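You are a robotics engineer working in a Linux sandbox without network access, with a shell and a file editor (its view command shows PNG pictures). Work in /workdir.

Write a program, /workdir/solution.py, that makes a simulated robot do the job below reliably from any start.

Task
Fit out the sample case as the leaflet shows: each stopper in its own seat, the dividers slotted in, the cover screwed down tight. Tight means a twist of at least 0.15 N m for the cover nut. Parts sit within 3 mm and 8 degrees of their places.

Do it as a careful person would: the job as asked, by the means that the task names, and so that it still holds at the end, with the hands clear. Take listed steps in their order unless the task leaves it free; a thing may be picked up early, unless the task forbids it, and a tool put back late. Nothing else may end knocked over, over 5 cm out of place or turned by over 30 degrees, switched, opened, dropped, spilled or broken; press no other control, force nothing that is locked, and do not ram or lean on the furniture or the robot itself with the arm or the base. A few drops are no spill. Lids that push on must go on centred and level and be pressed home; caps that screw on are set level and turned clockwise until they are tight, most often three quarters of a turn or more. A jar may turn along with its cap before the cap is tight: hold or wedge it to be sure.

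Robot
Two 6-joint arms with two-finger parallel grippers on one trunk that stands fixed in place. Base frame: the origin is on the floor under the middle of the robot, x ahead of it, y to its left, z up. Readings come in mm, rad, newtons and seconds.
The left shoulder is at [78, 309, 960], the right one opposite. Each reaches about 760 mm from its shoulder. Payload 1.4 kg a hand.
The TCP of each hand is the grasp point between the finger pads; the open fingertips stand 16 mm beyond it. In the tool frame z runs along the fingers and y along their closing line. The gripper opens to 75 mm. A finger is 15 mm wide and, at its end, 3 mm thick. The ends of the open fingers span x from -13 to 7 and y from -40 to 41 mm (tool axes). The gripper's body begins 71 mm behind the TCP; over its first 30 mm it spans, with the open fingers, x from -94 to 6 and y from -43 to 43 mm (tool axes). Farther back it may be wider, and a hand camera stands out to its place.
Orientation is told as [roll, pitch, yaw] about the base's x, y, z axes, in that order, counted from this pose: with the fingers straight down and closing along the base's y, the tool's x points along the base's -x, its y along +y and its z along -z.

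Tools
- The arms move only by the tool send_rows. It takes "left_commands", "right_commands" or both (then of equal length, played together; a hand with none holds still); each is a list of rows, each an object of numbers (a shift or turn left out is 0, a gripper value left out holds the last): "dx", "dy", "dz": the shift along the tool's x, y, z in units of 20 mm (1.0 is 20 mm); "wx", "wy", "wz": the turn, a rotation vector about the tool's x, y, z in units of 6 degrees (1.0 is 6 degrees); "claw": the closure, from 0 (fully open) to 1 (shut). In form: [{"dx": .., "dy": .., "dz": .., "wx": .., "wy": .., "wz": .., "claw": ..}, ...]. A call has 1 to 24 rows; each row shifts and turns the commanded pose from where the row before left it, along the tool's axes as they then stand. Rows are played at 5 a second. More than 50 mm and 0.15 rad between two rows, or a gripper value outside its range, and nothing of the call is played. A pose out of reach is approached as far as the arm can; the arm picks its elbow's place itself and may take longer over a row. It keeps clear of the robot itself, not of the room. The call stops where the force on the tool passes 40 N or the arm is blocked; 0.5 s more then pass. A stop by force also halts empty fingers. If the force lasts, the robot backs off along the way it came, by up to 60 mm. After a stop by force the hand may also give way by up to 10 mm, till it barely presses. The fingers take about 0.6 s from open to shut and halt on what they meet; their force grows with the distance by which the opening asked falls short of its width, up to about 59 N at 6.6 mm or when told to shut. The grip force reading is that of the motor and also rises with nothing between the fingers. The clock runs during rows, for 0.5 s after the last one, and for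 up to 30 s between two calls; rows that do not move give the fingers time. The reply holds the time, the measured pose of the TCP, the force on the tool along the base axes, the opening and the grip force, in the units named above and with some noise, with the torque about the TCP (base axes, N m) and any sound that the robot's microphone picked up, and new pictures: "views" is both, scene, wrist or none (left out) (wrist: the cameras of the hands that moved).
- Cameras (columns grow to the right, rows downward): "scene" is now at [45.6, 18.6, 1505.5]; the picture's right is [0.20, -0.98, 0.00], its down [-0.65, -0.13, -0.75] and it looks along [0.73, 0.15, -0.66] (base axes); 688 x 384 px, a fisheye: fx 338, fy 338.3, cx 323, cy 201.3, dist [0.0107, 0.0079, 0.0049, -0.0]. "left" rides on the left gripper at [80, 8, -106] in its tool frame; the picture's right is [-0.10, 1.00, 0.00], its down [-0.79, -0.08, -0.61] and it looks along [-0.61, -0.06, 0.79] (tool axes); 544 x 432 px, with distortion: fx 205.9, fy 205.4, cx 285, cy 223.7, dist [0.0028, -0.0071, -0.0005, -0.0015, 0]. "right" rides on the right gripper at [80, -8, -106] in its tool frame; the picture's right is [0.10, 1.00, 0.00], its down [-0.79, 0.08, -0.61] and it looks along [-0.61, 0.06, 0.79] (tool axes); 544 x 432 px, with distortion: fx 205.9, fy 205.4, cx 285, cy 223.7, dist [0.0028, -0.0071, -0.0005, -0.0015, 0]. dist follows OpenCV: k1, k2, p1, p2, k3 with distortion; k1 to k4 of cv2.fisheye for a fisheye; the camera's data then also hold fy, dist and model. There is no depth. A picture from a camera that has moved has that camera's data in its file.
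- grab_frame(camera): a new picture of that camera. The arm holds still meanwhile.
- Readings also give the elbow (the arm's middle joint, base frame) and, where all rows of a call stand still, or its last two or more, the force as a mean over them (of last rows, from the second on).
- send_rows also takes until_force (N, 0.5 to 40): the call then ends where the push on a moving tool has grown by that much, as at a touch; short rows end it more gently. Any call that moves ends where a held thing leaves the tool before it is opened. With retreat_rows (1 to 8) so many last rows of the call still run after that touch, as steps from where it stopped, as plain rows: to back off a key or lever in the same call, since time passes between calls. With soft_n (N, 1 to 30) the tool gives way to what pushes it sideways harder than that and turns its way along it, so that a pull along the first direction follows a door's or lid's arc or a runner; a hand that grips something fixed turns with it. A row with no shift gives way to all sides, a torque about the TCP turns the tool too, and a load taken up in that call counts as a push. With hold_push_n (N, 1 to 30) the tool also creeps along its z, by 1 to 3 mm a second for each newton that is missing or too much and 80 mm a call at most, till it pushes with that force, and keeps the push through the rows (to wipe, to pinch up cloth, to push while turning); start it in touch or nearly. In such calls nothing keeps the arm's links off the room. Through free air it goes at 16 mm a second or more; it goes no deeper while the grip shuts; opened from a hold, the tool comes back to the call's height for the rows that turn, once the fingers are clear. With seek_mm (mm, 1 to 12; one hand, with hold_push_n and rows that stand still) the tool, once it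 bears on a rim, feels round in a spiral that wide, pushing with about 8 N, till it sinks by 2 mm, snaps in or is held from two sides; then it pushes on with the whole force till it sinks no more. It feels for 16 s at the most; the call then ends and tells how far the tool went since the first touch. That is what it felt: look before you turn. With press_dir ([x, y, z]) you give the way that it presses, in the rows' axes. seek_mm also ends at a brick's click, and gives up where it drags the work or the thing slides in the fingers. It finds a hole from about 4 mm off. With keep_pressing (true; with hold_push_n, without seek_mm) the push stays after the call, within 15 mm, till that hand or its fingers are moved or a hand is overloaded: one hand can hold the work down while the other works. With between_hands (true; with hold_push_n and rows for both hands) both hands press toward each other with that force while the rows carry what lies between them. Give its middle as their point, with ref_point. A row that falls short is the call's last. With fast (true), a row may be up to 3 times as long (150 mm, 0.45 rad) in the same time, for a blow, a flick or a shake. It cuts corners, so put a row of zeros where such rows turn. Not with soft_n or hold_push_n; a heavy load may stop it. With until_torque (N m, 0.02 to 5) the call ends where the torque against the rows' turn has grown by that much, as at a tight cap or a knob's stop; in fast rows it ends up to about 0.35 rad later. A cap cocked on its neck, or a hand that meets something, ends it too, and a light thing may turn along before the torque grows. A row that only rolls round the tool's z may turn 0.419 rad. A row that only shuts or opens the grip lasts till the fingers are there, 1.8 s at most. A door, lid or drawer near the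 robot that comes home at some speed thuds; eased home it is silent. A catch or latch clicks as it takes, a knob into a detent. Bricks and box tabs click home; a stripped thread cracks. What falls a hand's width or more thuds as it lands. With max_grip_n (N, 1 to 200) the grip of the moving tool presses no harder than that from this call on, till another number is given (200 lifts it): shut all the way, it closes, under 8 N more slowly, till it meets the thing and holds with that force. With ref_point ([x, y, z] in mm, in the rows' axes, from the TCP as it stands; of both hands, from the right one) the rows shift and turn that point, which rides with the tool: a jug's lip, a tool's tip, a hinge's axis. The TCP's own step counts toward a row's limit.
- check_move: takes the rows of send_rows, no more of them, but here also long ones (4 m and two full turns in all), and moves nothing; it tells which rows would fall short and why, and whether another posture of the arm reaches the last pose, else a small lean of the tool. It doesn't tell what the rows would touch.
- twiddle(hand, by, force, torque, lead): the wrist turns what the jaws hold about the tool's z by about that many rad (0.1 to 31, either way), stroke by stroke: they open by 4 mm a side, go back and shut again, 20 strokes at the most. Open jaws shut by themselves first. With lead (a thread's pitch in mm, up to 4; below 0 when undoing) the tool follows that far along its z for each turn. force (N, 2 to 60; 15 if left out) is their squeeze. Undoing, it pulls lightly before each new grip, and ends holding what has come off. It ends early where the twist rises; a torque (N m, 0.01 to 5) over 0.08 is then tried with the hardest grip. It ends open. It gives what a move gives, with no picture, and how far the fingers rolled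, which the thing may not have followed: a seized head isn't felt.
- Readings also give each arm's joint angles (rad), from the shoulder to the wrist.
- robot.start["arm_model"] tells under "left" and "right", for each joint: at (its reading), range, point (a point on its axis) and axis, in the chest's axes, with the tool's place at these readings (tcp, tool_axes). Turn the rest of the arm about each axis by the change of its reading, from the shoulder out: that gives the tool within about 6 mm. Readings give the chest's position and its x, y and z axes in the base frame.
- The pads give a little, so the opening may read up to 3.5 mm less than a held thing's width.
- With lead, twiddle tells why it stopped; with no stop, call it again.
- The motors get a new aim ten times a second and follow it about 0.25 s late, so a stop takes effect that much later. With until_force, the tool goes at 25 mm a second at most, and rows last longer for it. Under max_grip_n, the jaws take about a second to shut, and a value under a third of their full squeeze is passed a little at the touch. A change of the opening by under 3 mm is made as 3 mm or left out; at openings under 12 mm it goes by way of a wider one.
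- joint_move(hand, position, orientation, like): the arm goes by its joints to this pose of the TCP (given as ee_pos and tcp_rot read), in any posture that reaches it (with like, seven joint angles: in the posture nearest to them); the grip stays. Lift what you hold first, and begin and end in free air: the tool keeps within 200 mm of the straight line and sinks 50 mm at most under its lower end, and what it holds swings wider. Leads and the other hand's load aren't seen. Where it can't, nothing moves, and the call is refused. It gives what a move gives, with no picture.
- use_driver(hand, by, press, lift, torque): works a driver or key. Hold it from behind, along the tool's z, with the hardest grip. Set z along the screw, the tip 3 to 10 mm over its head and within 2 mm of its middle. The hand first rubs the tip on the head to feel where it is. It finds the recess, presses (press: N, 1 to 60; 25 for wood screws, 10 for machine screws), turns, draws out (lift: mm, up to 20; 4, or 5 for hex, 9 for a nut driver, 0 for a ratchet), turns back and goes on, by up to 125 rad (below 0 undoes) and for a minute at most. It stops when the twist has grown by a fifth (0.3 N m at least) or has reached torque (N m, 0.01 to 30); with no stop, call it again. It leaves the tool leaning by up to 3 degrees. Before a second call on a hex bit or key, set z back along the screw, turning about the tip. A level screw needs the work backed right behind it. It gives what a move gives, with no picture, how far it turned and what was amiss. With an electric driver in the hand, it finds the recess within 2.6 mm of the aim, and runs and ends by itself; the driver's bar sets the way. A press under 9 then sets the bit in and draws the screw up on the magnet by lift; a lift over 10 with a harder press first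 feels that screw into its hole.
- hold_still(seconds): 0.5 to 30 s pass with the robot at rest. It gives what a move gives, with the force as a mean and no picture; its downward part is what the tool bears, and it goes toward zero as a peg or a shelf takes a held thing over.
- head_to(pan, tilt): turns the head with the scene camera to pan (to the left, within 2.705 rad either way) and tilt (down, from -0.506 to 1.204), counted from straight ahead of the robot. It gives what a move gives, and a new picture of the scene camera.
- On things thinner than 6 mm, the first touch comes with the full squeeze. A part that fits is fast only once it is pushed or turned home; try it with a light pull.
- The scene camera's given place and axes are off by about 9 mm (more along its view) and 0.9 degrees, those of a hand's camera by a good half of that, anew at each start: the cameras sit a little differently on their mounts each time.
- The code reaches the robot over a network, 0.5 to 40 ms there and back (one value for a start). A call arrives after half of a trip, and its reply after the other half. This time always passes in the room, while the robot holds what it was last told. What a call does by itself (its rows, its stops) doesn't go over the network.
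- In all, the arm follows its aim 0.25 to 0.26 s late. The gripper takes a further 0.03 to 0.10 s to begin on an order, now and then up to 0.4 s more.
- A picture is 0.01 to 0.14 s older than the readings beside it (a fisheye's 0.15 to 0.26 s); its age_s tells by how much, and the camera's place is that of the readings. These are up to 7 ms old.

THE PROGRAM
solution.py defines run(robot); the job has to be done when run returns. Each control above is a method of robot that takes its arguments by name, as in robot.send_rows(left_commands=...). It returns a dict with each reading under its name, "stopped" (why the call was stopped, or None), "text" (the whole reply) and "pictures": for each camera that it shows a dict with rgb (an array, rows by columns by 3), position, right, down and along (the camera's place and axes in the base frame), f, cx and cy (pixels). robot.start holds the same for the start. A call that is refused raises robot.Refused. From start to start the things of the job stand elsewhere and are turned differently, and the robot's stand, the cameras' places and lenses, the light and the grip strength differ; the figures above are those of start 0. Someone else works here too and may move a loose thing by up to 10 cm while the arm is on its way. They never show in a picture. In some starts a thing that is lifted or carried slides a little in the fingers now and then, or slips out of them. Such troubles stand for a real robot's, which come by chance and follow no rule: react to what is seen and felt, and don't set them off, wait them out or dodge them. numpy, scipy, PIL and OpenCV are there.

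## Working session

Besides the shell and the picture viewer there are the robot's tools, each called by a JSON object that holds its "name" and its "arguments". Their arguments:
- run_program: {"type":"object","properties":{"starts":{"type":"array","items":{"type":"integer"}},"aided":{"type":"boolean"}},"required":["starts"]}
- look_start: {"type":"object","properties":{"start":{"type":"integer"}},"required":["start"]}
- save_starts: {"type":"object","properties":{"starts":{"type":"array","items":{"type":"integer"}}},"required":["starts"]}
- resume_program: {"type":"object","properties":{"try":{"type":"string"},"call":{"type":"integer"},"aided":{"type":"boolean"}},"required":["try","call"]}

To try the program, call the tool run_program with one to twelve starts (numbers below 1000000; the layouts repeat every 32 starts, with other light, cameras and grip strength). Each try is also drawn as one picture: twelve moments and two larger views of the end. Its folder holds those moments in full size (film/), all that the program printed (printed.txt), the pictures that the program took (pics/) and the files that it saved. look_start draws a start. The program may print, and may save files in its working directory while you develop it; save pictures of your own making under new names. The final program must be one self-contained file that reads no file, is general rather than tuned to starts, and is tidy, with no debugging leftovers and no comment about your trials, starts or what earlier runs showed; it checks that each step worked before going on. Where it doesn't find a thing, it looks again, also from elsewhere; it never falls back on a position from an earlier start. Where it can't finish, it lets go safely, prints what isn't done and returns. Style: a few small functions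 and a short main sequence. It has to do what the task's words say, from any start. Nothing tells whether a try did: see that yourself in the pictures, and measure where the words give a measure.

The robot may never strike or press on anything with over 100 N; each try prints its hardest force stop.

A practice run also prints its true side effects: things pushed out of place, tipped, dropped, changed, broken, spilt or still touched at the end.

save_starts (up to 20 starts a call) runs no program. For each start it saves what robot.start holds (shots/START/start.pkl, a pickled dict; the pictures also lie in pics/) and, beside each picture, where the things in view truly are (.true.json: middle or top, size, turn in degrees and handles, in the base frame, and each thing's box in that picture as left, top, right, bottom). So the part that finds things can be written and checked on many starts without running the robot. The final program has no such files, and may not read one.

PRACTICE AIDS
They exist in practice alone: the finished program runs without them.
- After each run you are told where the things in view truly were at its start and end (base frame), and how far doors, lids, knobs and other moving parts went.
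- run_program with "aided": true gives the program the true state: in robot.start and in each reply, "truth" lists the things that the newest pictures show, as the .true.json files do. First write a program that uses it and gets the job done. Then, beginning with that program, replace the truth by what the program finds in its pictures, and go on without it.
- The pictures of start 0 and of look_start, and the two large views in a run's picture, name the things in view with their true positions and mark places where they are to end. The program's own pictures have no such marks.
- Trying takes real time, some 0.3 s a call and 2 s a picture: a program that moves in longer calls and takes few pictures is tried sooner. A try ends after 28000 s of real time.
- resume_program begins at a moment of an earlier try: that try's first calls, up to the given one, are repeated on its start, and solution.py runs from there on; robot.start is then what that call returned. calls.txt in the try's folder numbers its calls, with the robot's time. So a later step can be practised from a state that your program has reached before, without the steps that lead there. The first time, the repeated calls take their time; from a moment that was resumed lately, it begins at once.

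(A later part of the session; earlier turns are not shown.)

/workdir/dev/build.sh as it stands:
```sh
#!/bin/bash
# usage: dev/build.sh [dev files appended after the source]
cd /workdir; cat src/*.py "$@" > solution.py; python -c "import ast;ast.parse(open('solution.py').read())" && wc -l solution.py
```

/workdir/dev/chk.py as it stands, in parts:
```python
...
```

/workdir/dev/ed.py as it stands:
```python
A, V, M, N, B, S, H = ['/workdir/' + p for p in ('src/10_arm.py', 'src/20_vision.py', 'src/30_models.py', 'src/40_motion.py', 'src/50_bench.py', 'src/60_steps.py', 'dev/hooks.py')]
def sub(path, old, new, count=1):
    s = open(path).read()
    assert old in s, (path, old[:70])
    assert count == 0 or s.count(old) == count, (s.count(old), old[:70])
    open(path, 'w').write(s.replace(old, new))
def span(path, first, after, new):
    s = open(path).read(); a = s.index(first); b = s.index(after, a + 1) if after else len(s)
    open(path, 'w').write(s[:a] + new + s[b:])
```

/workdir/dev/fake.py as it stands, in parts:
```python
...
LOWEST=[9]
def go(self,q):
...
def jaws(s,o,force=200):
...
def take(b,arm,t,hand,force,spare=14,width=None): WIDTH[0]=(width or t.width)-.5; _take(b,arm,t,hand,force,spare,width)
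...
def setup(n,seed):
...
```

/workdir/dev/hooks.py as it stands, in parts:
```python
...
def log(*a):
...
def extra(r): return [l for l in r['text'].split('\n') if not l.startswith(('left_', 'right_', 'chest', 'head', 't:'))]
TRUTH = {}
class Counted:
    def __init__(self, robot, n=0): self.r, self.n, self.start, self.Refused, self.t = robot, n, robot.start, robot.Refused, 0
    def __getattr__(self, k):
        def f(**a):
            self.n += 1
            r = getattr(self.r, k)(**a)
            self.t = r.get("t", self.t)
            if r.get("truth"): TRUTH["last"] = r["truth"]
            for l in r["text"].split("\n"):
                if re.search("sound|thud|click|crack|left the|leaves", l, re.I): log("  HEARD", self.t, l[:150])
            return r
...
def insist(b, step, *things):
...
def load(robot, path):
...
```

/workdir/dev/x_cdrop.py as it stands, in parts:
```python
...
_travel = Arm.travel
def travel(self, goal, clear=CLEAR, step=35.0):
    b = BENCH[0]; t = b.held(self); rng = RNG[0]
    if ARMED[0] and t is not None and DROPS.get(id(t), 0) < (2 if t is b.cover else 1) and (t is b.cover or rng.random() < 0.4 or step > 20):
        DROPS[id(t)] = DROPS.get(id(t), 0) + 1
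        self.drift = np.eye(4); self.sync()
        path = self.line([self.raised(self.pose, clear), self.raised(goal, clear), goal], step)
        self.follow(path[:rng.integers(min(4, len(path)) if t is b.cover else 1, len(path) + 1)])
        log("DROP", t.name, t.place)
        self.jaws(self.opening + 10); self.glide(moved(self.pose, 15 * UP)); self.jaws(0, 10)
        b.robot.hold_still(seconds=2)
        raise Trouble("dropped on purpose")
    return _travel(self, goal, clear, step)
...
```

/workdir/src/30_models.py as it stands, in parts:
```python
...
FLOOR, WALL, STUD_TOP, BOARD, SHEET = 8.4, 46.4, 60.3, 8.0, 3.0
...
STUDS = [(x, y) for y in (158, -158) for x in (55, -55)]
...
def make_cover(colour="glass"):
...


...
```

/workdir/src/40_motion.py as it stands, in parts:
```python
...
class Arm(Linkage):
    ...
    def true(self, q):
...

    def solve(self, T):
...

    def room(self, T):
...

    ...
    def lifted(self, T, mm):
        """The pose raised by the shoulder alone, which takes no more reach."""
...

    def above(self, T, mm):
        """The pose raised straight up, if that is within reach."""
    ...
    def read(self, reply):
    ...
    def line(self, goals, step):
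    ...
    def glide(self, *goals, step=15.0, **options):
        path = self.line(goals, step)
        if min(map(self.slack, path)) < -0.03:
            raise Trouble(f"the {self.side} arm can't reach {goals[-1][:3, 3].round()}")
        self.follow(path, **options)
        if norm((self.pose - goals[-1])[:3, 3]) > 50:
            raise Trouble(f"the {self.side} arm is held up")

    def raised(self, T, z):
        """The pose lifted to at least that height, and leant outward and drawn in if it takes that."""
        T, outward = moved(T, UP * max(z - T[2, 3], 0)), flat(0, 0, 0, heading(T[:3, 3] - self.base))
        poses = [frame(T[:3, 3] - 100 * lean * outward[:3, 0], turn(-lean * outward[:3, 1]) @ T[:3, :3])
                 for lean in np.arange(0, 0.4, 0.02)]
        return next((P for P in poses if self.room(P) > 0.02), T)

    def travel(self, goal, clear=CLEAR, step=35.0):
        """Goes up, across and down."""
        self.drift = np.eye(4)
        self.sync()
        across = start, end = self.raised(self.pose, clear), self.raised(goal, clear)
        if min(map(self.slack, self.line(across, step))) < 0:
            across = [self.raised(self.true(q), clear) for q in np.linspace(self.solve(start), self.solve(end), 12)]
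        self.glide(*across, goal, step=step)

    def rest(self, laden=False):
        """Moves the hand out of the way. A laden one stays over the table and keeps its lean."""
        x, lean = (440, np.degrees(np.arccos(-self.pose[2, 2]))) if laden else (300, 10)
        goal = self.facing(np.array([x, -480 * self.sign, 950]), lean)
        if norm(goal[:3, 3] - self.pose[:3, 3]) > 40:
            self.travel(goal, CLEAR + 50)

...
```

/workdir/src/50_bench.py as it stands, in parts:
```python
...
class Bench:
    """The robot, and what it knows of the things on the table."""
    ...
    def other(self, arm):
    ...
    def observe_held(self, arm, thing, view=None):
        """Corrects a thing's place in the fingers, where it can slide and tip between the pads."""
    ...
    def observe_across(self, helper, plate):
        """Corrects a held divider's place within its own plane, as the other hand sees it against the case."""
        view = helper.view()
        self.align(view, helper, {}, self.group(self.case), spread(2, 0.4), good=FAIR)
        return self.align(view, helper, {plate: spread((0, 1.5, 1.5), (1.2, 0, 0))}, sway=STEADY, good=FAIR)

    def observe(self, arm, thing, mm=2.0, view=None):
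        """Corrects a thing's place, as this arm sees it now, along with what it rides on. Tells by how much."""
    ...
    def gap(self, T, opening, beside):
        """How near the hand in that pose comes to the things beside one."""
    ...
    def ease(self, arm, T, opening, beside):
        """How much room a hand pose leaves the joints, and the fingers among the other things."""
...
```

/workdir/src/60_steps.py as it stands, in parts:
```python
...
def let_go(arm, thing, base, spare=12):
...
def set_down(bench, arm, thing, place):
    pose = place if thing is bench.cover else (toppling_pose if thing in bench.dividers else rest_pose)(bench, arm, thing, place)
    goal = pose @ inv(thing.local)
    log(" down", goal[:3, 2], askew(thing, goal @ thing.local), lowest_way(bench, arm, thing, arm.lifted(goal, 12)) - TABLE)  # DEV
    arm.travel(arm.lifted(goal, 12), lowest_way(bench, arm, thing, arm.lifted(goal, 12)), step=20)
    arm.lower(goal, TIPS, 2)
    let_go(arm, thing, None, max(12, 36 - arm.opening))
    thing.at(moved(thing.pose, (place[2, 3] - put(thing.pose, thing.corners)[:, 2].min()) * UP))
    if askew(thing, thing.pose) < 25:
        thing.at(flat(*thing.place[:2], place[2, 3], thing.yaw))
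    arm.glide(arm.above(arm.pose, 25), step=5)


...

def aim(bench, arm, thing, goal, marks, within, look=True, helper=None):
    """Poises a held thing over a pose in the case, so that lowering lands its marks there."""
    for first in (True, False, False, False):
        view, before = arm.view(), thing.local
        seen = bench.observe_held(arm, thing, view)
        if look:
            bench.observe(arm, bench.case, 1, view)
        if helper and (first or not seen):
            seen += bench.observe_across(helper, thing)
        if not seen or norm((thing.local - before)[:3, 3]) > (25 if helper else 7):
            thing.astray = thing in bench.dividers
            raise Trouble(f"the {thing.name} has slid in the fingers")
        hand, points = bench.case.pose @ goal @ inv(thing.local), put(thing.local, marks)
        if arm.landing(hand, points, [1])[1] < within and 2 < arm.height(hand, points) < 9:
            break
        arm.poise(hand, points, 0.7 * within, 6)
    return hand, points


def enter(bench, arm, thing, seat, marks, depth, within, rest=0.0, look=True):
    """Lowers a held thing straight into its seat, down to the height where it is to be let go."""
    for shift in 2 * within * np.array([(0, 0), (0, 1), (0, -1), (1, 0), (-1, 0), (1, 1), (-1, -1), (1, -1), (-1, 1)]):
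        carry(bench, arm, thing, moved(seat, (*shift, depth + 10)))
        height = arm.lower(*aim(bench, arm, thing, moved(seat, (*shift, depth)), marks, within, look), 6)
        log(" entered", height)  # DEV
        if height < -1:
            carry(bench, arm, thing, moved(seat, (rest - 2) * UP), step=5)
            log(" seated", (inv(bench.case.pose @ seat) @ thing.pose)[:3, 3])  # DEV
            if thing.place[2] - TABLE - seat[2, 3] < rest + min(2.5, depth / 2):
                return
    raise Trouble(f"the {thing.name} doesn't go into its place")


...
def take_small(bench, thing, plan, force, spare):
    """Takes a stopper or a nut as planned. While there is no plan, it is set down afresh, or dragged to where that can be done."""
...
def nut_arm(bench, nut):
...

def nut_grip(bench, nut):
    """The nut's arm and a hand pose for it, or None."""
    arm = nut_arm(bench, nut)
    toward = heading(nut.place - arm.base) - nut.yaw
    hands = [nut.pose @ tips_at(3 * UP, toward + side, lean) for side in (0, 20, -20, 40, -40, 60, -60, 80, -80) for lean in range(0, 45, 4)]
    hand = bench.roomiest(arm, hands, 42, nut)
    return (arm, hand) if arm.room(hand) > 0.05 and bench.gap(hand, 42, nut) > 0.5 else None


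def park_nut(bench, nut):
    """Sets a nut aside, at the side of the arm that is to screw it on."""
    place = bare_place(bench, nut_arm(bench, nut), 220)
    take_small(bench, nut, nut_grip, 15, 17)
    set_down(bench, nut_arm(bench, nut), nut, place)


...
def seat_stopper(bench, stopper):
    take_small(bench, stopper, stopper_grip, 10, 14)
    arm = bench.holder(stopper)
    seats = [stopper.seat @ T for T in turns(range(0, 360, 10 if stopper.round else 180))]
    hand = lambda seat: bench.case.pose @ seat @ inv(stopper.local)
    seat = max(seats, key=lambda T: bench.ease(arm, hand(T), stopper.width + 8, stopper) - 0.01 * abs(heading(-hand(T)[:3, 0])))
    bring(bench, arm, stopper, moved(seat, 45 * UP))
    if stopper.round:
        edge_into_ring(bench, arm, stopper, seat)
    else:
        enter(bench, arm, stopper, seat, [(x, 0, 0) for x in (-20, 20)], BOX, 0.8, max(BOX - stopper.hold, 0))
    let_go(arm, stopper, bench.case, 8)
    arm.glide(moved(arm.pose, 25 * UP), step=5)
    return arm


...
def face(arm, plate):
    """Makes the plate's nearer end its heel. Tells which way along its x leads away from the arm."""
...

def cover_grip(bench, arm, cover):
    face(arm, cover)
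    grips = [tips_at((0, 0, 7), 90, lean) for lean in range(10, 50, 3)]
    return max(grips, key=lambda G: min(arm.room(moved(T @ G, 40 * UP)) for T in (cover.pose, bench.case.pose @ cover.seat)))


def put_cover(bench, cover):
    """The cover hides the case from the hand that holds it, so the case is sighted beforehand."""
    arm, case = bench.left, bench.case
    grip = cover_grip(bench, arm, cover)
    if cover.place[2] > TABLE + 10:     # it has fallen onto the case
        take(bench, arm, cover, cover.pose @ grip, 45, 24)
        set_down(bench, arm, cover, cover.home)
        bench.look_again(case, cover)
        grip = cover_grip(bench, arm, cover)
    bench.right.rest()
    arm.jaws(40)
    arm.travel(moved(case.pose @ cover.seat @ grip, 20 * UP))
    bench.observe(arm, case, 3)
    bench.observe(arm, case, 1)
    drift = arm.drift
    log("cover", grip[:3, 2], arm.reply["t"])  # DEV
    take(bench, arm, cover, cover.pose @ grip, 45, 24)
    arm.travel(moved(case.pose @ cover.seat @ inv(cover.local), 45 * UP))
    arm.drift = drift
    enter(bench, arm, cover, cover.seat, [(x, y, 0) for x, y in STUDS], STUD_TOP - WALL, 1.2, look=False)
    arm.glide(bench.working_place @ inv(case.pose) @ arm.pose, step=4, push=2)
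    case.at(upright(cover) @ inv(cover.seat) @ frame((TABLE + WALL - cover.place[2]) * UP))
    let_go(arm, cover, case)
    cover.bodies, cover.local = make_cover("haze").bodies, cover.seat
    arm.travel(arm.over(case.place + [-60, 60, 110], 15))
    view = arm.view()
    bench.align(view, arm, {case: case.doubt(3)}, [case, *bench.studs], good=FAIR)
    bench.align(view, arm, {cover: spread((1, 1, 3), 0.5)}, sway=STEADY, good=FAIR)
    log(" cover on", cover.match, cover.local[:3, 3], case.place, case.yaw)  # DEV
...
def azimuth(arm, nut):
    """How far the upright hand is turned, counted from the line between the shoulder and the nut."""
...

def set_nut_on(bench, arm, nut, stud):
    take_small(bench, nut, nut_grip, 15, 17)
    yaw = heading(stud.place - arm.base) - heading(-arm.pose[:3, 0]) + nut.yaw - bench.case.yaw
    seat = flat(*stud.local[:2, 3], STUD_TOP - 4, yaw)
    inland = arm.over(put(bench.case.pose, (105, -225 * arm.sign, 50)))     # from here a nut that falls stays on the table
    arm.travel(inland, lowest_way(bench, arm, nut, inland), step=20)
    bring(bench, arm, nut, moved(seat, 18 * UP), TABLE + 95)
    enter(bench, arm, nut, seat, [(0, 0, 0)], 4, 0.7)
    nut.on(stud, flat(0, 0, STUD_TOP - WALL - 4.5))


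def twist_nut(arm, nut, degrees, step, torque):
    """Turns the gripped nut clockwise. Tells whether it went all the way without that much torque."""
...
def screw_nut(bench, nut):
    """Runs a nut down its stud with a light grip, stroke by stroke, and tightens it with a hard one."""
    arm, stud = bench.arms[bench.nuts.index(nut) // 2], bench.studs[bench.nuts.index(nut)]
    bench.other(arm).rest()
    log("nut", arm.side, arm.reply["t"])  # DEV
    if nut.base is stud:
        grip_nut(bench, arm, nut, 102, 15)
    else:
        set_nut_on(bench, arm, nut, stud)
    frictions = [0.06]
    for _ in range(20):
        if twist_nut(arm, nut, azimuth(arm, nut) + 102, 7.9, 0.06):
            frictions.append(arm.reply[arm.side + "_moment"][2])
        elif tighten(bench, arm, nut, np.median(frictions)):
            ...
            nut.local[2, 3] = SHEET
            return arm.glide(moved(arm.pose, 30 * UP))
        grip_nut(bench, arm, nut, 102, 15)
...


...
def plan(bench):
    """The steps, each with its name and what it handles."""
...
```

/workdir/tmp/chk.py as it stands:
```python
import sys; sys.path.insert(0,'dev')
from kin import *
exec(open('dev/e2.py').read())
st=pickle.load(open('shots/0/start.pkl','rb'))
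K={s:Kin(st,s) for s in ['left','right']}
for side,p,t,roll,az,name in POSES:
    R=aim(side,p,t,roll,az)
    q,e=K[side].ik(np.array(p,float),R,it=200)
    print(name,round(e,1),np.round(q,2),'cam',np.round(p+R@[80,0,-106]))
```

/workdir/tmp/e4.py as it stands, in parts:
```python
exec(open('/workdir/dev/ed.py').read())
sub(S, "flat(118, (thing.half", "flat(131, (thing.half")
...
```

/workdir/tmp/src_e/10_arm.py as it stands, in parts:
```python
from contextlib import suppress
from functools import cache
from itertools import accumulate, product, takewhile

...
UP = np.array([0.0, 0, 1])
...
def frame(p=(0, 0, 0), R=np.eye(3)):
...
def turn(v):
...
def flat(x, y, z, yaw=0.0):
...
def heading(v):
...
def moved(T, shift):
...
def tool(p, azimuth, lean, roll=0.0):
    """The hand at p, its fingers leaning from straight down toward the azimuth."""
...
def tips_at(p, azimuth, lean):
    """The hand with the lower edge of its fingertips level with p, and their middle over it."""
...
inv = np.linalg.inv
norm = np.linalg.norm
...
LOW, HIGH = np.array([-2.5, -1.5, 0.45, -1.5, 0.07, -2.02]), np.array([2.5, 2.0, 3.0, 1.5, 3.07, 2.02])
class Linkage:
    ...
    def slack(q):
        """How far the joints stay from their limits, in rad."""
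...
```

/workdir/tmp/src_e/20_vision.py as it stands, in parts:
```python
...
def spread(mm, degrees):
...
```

```bash
cd /workdir && cat > tmp/e.py <<'EOF'
exec(open('dev/ed.py').read())
# escape from joint limits
sub(N,"if min(map(self.slack, path)) < -0.03:","if min(map(self.slack, path)) < min(self.slack(self.q), 0) - 0.03:")
span(N,"    def raised(self","    def travel(",'''    def raised(self, T, z):
        """The pose lifted to at least that height, and leant outward and drawn in if it takes that."""
        rise, outward = max(z - T[2, 3], 0), flat(0, 0, 0, heading(T[:3, 3] - self.base))
        poses = [frame(T[:3, 3] + rise * UP - 100 * lean * outward[:3, 0], turn(-lean * outward[:3, 1]) @ T[:3, :3])
                 for lean in np.arange(0, 0.4, 0.02)]
        return next((P for P in poses if self.room(P) > 0.02), self.lifted(T, rise))

''')
span(N,'''        across = start, end = self.raised''','''    def rest(''','''        start, end = self.raised(self.pose, clear), self.raised(goal, clear)
        ways = [(start, end)] + [[self.raised(self.true(q), clear) for q in np.linspace(self.solve(T), self.solve(end), 12)]
                                 for T in (start, self.lifted(self.pose, max(clear - self.pose[2, 3], 0) + 30))]
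        across = max(ways, key=lambda way: min(0, *map(self.slack, self.line(way, step))))
        self.glide(*across, goal, step=step)

''')
sub(S,"arm.glide(moved(arm.pose, 25 * UP), step=5)","arm.glide(arm.above(arm.pose, 25), step=5)",0)
sub(S,"arm.glide(moved(arm.pose, 30 * UP))","arm.glide(arm.above(arm.pose, 30))")
# cover watched by the other hand
span(S,"def aim(","        if not seen or norm(",'''def aim(bench, arm, thing, goal, marks, within, helper=None):
    """Poises a held thing over a pose in the case, so that lowering lands its marks there."""
    for first in (True, False, False, False):
        before, seen = thing.local, 0
        if thing is not bench.cover:
            seen = bench.observe_held(arm, thing, view := arm.view())
            bench.observe(arm, bench.case, 1, view)
        if helper and (first or not seen):
            seen += bench.observe_across(helper, thing)
''')
sub(S,"rest=0.0, look=True):","rest=0.0, helper=None):")
sub(S,"marks, within, look), 6)","marks, within, helper), 6)")
sub(B,'''        """Corrects a held divider's place within its own plane, as the other hand sees it against the case."""
        view = helper.view()
''','''        """Corrects the place of the held cover, or a divider's within its own plane, as the other hand sees it against the case."""
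        view, slip = helper.view(), spread(1.5, 0.5) if plate is self.cover else spread((0, 1.5, 1.5), (1.2, 0, 0))
''')
sub(B,"{plate: spread((0, 1.5, 1.5), (1.2, 0, 0))}, sway","{plate: slip}, sway")
span(S,"def cover_grip(","    arm.glide(bench.working_place",'''def put_cover(bench, cover):
    """The cover hides the case from the hand that holds it, so the other hand watches both."""
    arm, helper, case = bench.left, bench.right, bench.case
    face(arm, cover)
    grips = [tips_at((0, 0, 7), 90, lean) for lean in range(10, 44, 3)]
    grip = max(grips, key=lambda G: min(0.4, *(arm.room(moved(T @ G, 40 * UP)) for T in (cover.pose, case.pose @ cover.seat))))
    log("cover", grip[:3, 2], arm.reply["t"])  # DEV
    take(bench, arm, cover, cover.pose @ grip, 45, 24)
    arm.travel(moved(case.pose @ cover.seat @ inv(cover.local), 36 * UP))
    bench.observe_held(arm, cover)
    helper.jaws(75)
    helper.travel(case.pose @ tool((0, -170, 135), 20, 12))
    enter(bench, arm, cover, cover.seat, [(x, y, 0) for x, y in STUDS], STUD_TOP - WALL, 1.3, helper=helper)
    helper.rest()
''')
# nuts are gripped upright for screwing
sub(A,"from functools import cache\n","from functools import cache, partial\n")
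span(S,"def nut_grip(","def park_nut(",'''def nut_grip(bench, nut, most=44):
    """The nut's arm and a hand pose for it that leans no more than it has to, or None."""
    arm = nut_arm(bench, nut)
    toward = heading(nut.place - arm.base) - nut.yaw
    hands = [nut.pose @ tips_at(3 * UP, toward + side, lean) for side in (0, 20, -20, 40, -40, 60, -60, 80, -80) for lean in range(0, most + 1, 4)]
    hand = max(hands, key=lambda T: bench.ease(arm, T, 42, nut) - 20 * T[2, 2])
    return (arm, hand) if arm.room(hand) > 0.05 and bench.gap(hand, 42, nut) > 0.5 else None


''')
sub(S,'''def set_nut_on(bench, arm, nut, stud):
    take_small(bench, nut, nut_grip, 15, 17)''','''def set_nut_on(bench, arm, nut, stud):
    take_small(bench, nut, partial(nut_grip, most=8), 15, 17)''')
sub(H,"            self.n += 1\n","            self.n += 1\n            if time.time() - _T0 > CAP[0]: raise RuntimeError('time cap')\n")
sub(H,"TRUTH = {}\n","TRUTH = {}; CAP = [7200]\n")
EOF
python tmp/e.py; python dev/chk.py; cat > dev/x_cover.py <<'EOF'

def start_nut(bench, nut):
    arm, stud = nut_arm(bench, nut), bench.studs[bench.nuts.index(nut)]
    bench.other(arm).rest()
    set_nut_on(bench, arm, nut, stud)
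    log("lean", arm.pose[:3, 2])
    twist_nut(arm, nut, azimuth(arm, nut) + 102, 7.9, 0.06)
    let_go(arm, nut, stud, 22)
    arm.glide(arm.above(arm.pose, 30))
def cover_off(b, cover):
    take(b, b.left, cover, cover.pose @ tips_at((0, 0, 7), 90, 30), 45, 24)
    cover.bodies = make_cover().bodies
    set_down(b, b.left, cover, cover.home)
def main(robot):
    robot = Counted(robot); b = Bench(robot); CAP[0] = 1100
    for name, step, *things in plan(b)[:6]: insist(b, step, *things)
    while insist(b, put_cover, b.cover) and time.time() - _T0 < 700:
        insist(b, cover_off, b.cover)
    for nut in b.nuts: insist(b, start_nut, nut)
    log("END", robot.t, "real", int(time.time() - _T0))
EOF
export OMP_NUM_THREADS=1 OPENBLAS_NUM_THREADS=1; python dev/fake.py 0 3 & python - <<'EOF'
import sys; sys.argv=['x']
exec(open('/workdir/dev/fake.py').read())
def ck(path):
    class U(pickle.Unpickler):
        def persistent_load(s, k): return None if k == 'robot' else globals()[k]
    return U(open(path, 'rb')).load()
b=ck('/workdir/runs/047_start22/tr292.ck'); b.left.rest(); print('escaped',LOWEST)
b=setup(3,0); rng=np.random.default_rng(0); bad=n=0
for k in range(4000):
    a=b.arms[k%2]; q=rng.uniform(LOW-.05,HIGH+.03); q[0]*=.4
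    for j in rng.choice([2,3,4,5],2): q[j]=rng.choice([LOW[j]-.04,HIGH[j]+.03])
    go(a,q); p=a.pose[:3,3]
    if not(350<p[0]<750 and 750<p[2]<900 and a.pose[2,2]<0): continue
    n+=1
    try: a.rest()
    except Trouble: bad+=1
print(bad,'of',n)
EOF
wait; dev/build.sh dev/hooks.py dev/x_cover.py
```

```text
unused: ['_run', 'extra', 'load', 'os', 'renew', 'snap', 'truth']
unused methods: []
escaped [np.float64(-0.022246683245244814)]
6 of 124
3 
2166 solution.py
```

{"name": "run_program", "arguments": {"starts": [23,24,25,26], "aided": true}}

```text
start 23: the program ran to its end; ended at 735 s after 570 calls; force stops 0; side effects: none; picture: runs/048_start23/film.png
truly, at the start (base frame, mm): sample case middle [567.0, 3.0, 770.0], turned -92.0 degrees; long wine cork middle [509.0, -399.0, 760.0], turned -70.0 degrees; natural wine cork middle [456.0, -256.0, 760.0], turned -70.0 degrees; fat sparkling cork middle [527.0, -447.0, 763.0], turned -70.0 degrees; dark granule cork middle [474.0, -303.0, 759.0], turned -70.0 degrees; short wine cork middle [491.0, -351.0, 759.0], turned -70.0 degrees; plastic-top stopper middle [559.0, -327.0, 764.0], turned -70.0 degrees; wood-top stopper middle [594.0, -422.0, 765.0], turned -70.0 degrees; jar bung middle [524.0, -231.0, 760.0], turned -70.0 degrees; metal-top stopper middle [541.0, -279.0, 764.0], turned -70.0 degrees; tapered flask cork middle [577.0, -374.0, 764.0], turned -70.0 degrees; long divider middle [726.0, -68.0, 766.0], turned -81.0 degrees; short divider middle [699.0, -364.0, 766.0], turned -54.0 degrees; short divider middle [728.0, -343.0, 766.0], turned -54.0 degrees; short divider middle [757.0, -322.0, 766.0], turned -54.0 degrees; short divider middle [786.0, -300.0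, 766.0], turned -54.0 degrees
truly, at the end (base frame, mm): sample case middle [419.0, 25.0, 770.0], turned -86.0 degrees; long wine cork middle [509.0, -399.0, 760.0], turned -70.0 degrees; natural wine cork middle [456.0, -256.0, 760.0], turned -70.0 degrees; fat sparkling cork middle [527.0, -447.0, 763.0], turned -70.0 degrees; dark granule cork middle [474.0, -303.0, 759.0], turned -70.0 degrees; short wine cork middle [491.0, -351.0, 759.0], turned -70.0 degrees; plastic-top stopper middle [559.0, -327.0, 764.0], turned -70.0 degrees; wood-top stopper middle [594.0, -422.0, 765.0], turned -70.0 degrees; jar bung middle [524.0, -231.0, 760.0], turned -70.0 degrees; metal-top stopper middle [541.0, -279.0, 764.0], turned -70.0 degrees; tapered flask cork middle [577.0, -374.0, 764.0], turned -70.0 degrees; long divider middle [726.0, -68.0, 766.0], turned -81.0 degrees; short divider middle [699.0, -364.0, 766.0], turned -54.0 degrees; short divider middle [728.0, -343.0, 766.0], turned -54.0 degrees; short divider middle [757.0, -322.0, 766.0], turned -54.0 degrees; short divider middle [786.0, -300.0, 766.0], turned -54.0 degrees

start 24: the program ran to its end; ended at 774 s after 614 calls; force stops 0; side effects: show cover is still touched; picture: runs/048_start24/film.png
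truly, at the start (base frame, mm): sample case middle [578.0, 6.0, 770.0], turned -92.0 degrees; long wine cork middle [466.0, -387.0, 760.0], turned -94.0 degrees; natural wine cork middle [478.0, -234.0, 760.0], turned -94.0 degrees; fat sparkling cork middle [462.0, -437.0, 763.0], turned -94.0 degrees; dark granule cork middle [474.0, -285.0, 759.0], turned -94.0 degrees; short wine cork middle [470.0, -336.0, 759.0], turned -94.0 degrees; plastic-top stopper middle [542.0, -341.0, 764.0], turned -94.0 degrees; wood-top stopper middle [534.0, -443.0, 765.0], turned -94.0 degrees; jar bung middle [549.0, -240.0, 760.0], turned -94.0 degrees; metal-top stopper middle [545.0, -290.0, 764.0], turned -94.0 degrees; tapered flask cork middle [538.0, -392.0, 764.0], turned -94.0 degrees; long divider middle [725.0, 38.0, 766.0], turned -95.0 degrees; short divider middle [664.0, -295.0, 766.0], turned -98.0 degrees; short divider middle [700.0, -300.0, 766.0], turned -98.0 degrees; short divider middle [735.0, -304.0, 766.0], turned -98.0 degrees; short divider middle [771.0, -309.0, 766.0], turned -98.0 degrees
truly, at the end (base frame, mm): sample case middle [433.0, 17.0, 770.0], turned -88.0 degrees; long wine cork middle [466.0, -387.0, 760.0], turned -94.0 degrees; natural wine cork middle [478.0, -234.0, 760.0], turned -94.0 degrees; fat sparkling cork middle [462.0, -437.0, 763.0], turned -94.0 degrees; dark granule cork middle [474.0, -285.0, 759.0], turned -94.0 degrees; short wine cork middle [470.0, -336.0, 759.0], turned -94.0 degrees; plastic-top stopper middle [542.0, -341.0, 764.0], turned -94.0 degrees; wood-top stopper middle [534.0, -443.0, 765.0], turned -94.0 degrees; jar bung middle [549.0, -240.0, 760.0], turned -94.0 degrees; metal-top stopper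 middle [545.0, -290.0, 764.0], turned -94.0 degrees; tapered flask cork middle [538.0, -392.0, 764.0], turned -94.0 degrees; long divider middle [725.0, 38.0, 766.0], turned -95.0 degrees; short divider middle [664.0, -295.0, 766.0], turned -98.0 degrees; short divider middle [700.0, -300.0, 766.0], turned -98.0 degrees; short divider middle [735.0, -304.0, 766.0], turned -98.0 degrees; short divider middle [771.0, -309.0, 766.0], turned -98.0 degrees
Trouble: the right arm is held up.
Trouble: the right arm is held up.
Trouble: the right arm is held up.
Trouble: the right arm is held up.
Trouble: the right arm is held up.
Trouble: the right arm is held up.
Trouble: the right arm is held up.
Trouble: the right arm is held up.
Trouble: the right arm is held up.
Trouble: the right arm is held up.
Trouble: the right arm is held up.
Trouble: the right arm is held up.
CRASH

start 25: the program ran to its end; ended at 834 s after 652 calls; force stops 0; side effects: none; picture: runs/048_start25/film.png
truly, at the start (base frame, mm): sample case middle [594.0, -5.0, 770.0], turned -84.0 degrees; long wine cork middle [446.0, -413.0, 760.0], turned -98.0 degrees; natural wine cork middle [466.0, -262.0, 760.0], turned -98.0 degrees; fat sparkling cork middle [439.0, -464.0, 763.0], turned -98.0 degrees; dark granule cork middle [460.0, -312.0, 759.0], turned -98.0 degrees; short wine cork middle [453.0, -363.0, 759.0], turned -98.0 degrees; plastic-top stopper middle [524.0, -372.0, 764.0], turned -98.0 degrees; wood-top stopper middle [511.0, -473.0, 765.0], turned -98.0 degrees; jar bung middle [538.0, -271.0, 760.0], turned -98.0 degrees; metal-top stopper middle [531.0, -322.0, 764.0], turned -98.0 degrees; tapered flask cork middle [517.0, -423.0, 764.0],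 turned -98.0 degrees; long divider middle [748.0, 0.0, 766.0], turned -94.0 degrees; short divider middle [657.0, -272.0, 766.0], turned -80.0 degrees; short divider middle [693.0, -266.0, 766.0], turned -80.0 degrees; short divider middle [728.0, -260.0, 766.0], turned -80.0 degrees; short divider middle [764.0, -254.0, 766.0], turned -80.0 degrees
truly, at the end (base frame, mm): sample case middle [412.0, 12.0, 770.0], turned -91.0 degrees; long wine cork middle [450.0, -417.0, 761.0], turned -98.0 degrees; fat sparkling cork middle [443.0, -468.0, 763.0], turned -98.0 degrees; dark granule cork middle [464.0, -317.0, 760.0], turned -98.0 degrees; short wine cork middle [456.0, -367.0, 759.0], turned -98.0 degrees; plastic-top stopper middle [529.0, -377.0, 764.0], turned -98.0 degrees; wood-top stopper middle [514.0, -478.0, 765.0], turned -98.0 degrees; tapered flask cork middle [521.0, -427.0, 764.0], turned -98.0 degrees; long divider middle [748.0, 0.0, 766.0], turned -94.0 degrees; short divider middle [657.0, -272.0, 766.0], turned -80.0 degrees; short divider middle [693.0, -266.0, 766.0], turned -80.0 degrees; short divider middle [728.0, -260.0, 766.0], turned -80.0 degrees; short divider middle [764.0, -254.0, 766.0], turned -80.0 degrees; case cover middle [411.0, 11.0, 799.0], turned -92.0 degrees; cover nut middle [470.0, 168.0, 802.0], turned -115.0 degrees; cover nut middle [360.0, 171.0, 802.0], turned -116.0 degrees
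Trouble: the left arm was stopped: stopped in row 8 (left hand): the held thing left the tool; the commanded pose is now the measured one.
The cover nut has fallen out of the fingers.
Trouble: the right arm was stopped: stopped in row 5 (right hand): the held thing left the tool; the commanded pose is now the measured one.
The cover nut has fallen out of the fingers.

start 26: the program ran to its end; ended at 745 s after 587 calls; force stops 0; side effects: none; picture: runs/048_start26/film.png
truly, at the start (base frame, mm): sample case middle [603.0, 9.0, 770.0], turned -89.0 degrees; long wine cork middle [472.0, -414.0, 760.0], turned -90.0 degrees; natural wine cork middle [473.0, -261.0, 760.0], turned -90.0 degrees; fat sparkling cork middle [472.0, -465.0, 763.0], turned -90.0 degrees; dark granule cork middle [472.0, -312.0, 759.0], turned -90.0 degrees; short wine cork middle [472.0, -363.0, 759.0], turned -90.0 degrees; plastic-top stopper middle [544.0, -363.0, 764.0], turned -90.0 degrees; wood-top stopper middle [544.0, -465.0, 765.0], turned -90.0 degrees; jar bung middle [545.0, -261.0, 760.0], turned -90.0 degrees; metal-top stopper middle [544.0, -312.0, 764.0], turned -90.0 degrees; tapered flask cork middle [544.0, -414.0, 764.0], turned -90.0 degrees; long divider middle [748.0, -54.0, 766.0], turned -100.0 degrees; short divider middle [668.0, -314.0, 766.0], turned -96.0 degrees; short divider middle [703.0, -318.0, 766.0], turned -96.0 degrees; short divider middle [739.0, -322.0, 766.0], turned -96.0 degrees; short divider middle [775.0, -326.0, 766.0], turned -96.0 degrees
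truly, at the end (base frame, mm): sample case middle [421.0, 10.0, 770.0], turned -88.0 degrees; long wine cork middle [472.0, -414.0, 760.0], turned -90.0 degrees; natural wine cork middle [473.0, -261.0, 760.0], turned -90.0 degrees; fat sparkling cork middle [472.0, -465.0, 763.0], turned -90.0 degrees; dark granule cork middle [472.0, -312.0, 759.0], turned -90.0 degrees; short wine cork middle [472.0, -363.0, 759.0], turned -90.0 degrees; plastic-top stopper middle [544.0, -363.0, 764.0], turned -90.0 degrees; wood-top stopper middle [544.0, -465.0, 765.0], turned -90.0 degrees; jar bung middle [545.0, -261.0, 760.0], turned -90.0 degrees; metal-top stopper middle [544.0, -312.0, 764.0], turned -90.0 degrees; tapered flask cork middle [544.0, -414.0, 764.0], turned -90.0 degrees; long divider middle [748.0, -54.0, 766.0], turned -100.0 degrees; short divider middle [668.0, -314.0, 766.0], turned -96.0 degrees; short divider middle [703.0, -318.0, 766.0], turned -96.0 degrees; short divider middle [739.0, -322.0, 766.0], turned -96.0 degrees; short divider middle [775.0, -326.0, 766.0], turned -96.0 degrees
```

```bash
cd /workdir && cat dev/lg.sh dev/lg2.sh && ls -d runs/048* tries/048* 2>/dev/null; ls | head -50
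```

```text
#!/bin/bash
# compact log view: dev/lg.sh RUN [first] [count]; poise runs are shown as count + last state
python - "$@" <<'P'
import sys,glob,re
a=sys.argv[1:]; L=open(sorted(glob.glob('/workdir/runs/'+a[0]+'*'))[0]+'/log.txt').read().split('\n'); out=['']; n=0
for i,l in enumerate(L):
    if 'nudge' in l or 'SAVED' in l or 'spot case' in l or 'trouble left' in l or 'trouble right' in l or re.match(r' *m \d',l) or not l.strip(): continue
    l=re.sub(r' +',' ',l).replace('[ ','[').replace(' ]',']')
    if l.startswith(' poise'):
        n+=1; last=l[7:]; continue
    if n: out[-1]+=' P%d(%s)'%(n,last); n=0
    m=re.match(r' \[(\d+)\] fit (.*) ([\d.]+) n=',l)
    if m: out[-1]+=(' %d:%s%s'%(int(m[1]),m[2].replace(' ','')[:4],m[3][1:])) if float(m[3])<float(__import__("os").environ.get("Q",0.55)) else ""
    elif l.startswith(' '): out[-1]+=' |'+l
    else: out.append(l)
f=int(a[1]) if len(a)>1 else 0; c=int(a[2]) if len(a)>2 else 90
for l in out[f:][:c]: print(l[:int(__import__("os").environ.get("W",700))])
P
#!/bin/bash
# only steps with trouble, without hints/gains
Q=${Q:-0} W=100000 dev/lg.sh $1 0 100000 | python -c "
import sys,re
T=sys.stdin.read()
T=re.sub(r' \| (hints|again|bare|spot|adjust)[^|\n]*?(?= \||\n| P\d| \d+:)','',T); T=re.sub(r' \| gain \S+ 0 \[[^|\n]*?(?= \||\n| P\d| \d+:)','',T)
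T=re.sub(r'(\d\d\.\d)\d',r'\1',T)
for s in T.split('STEP ')[1:]:
    if 'TROUBLE' in s or 'CRASH' in s:
        if not s.startswith('survey'): print('\n'.join(l[:${W:-330}] for l in ('STEP '+s).strip().split('\n')))
"
runs/048_start23
runs/048_start24
runs/048_start25
runs/048_start26
dev
pics
runs
shots
solution.py
src
start0
tmp
```

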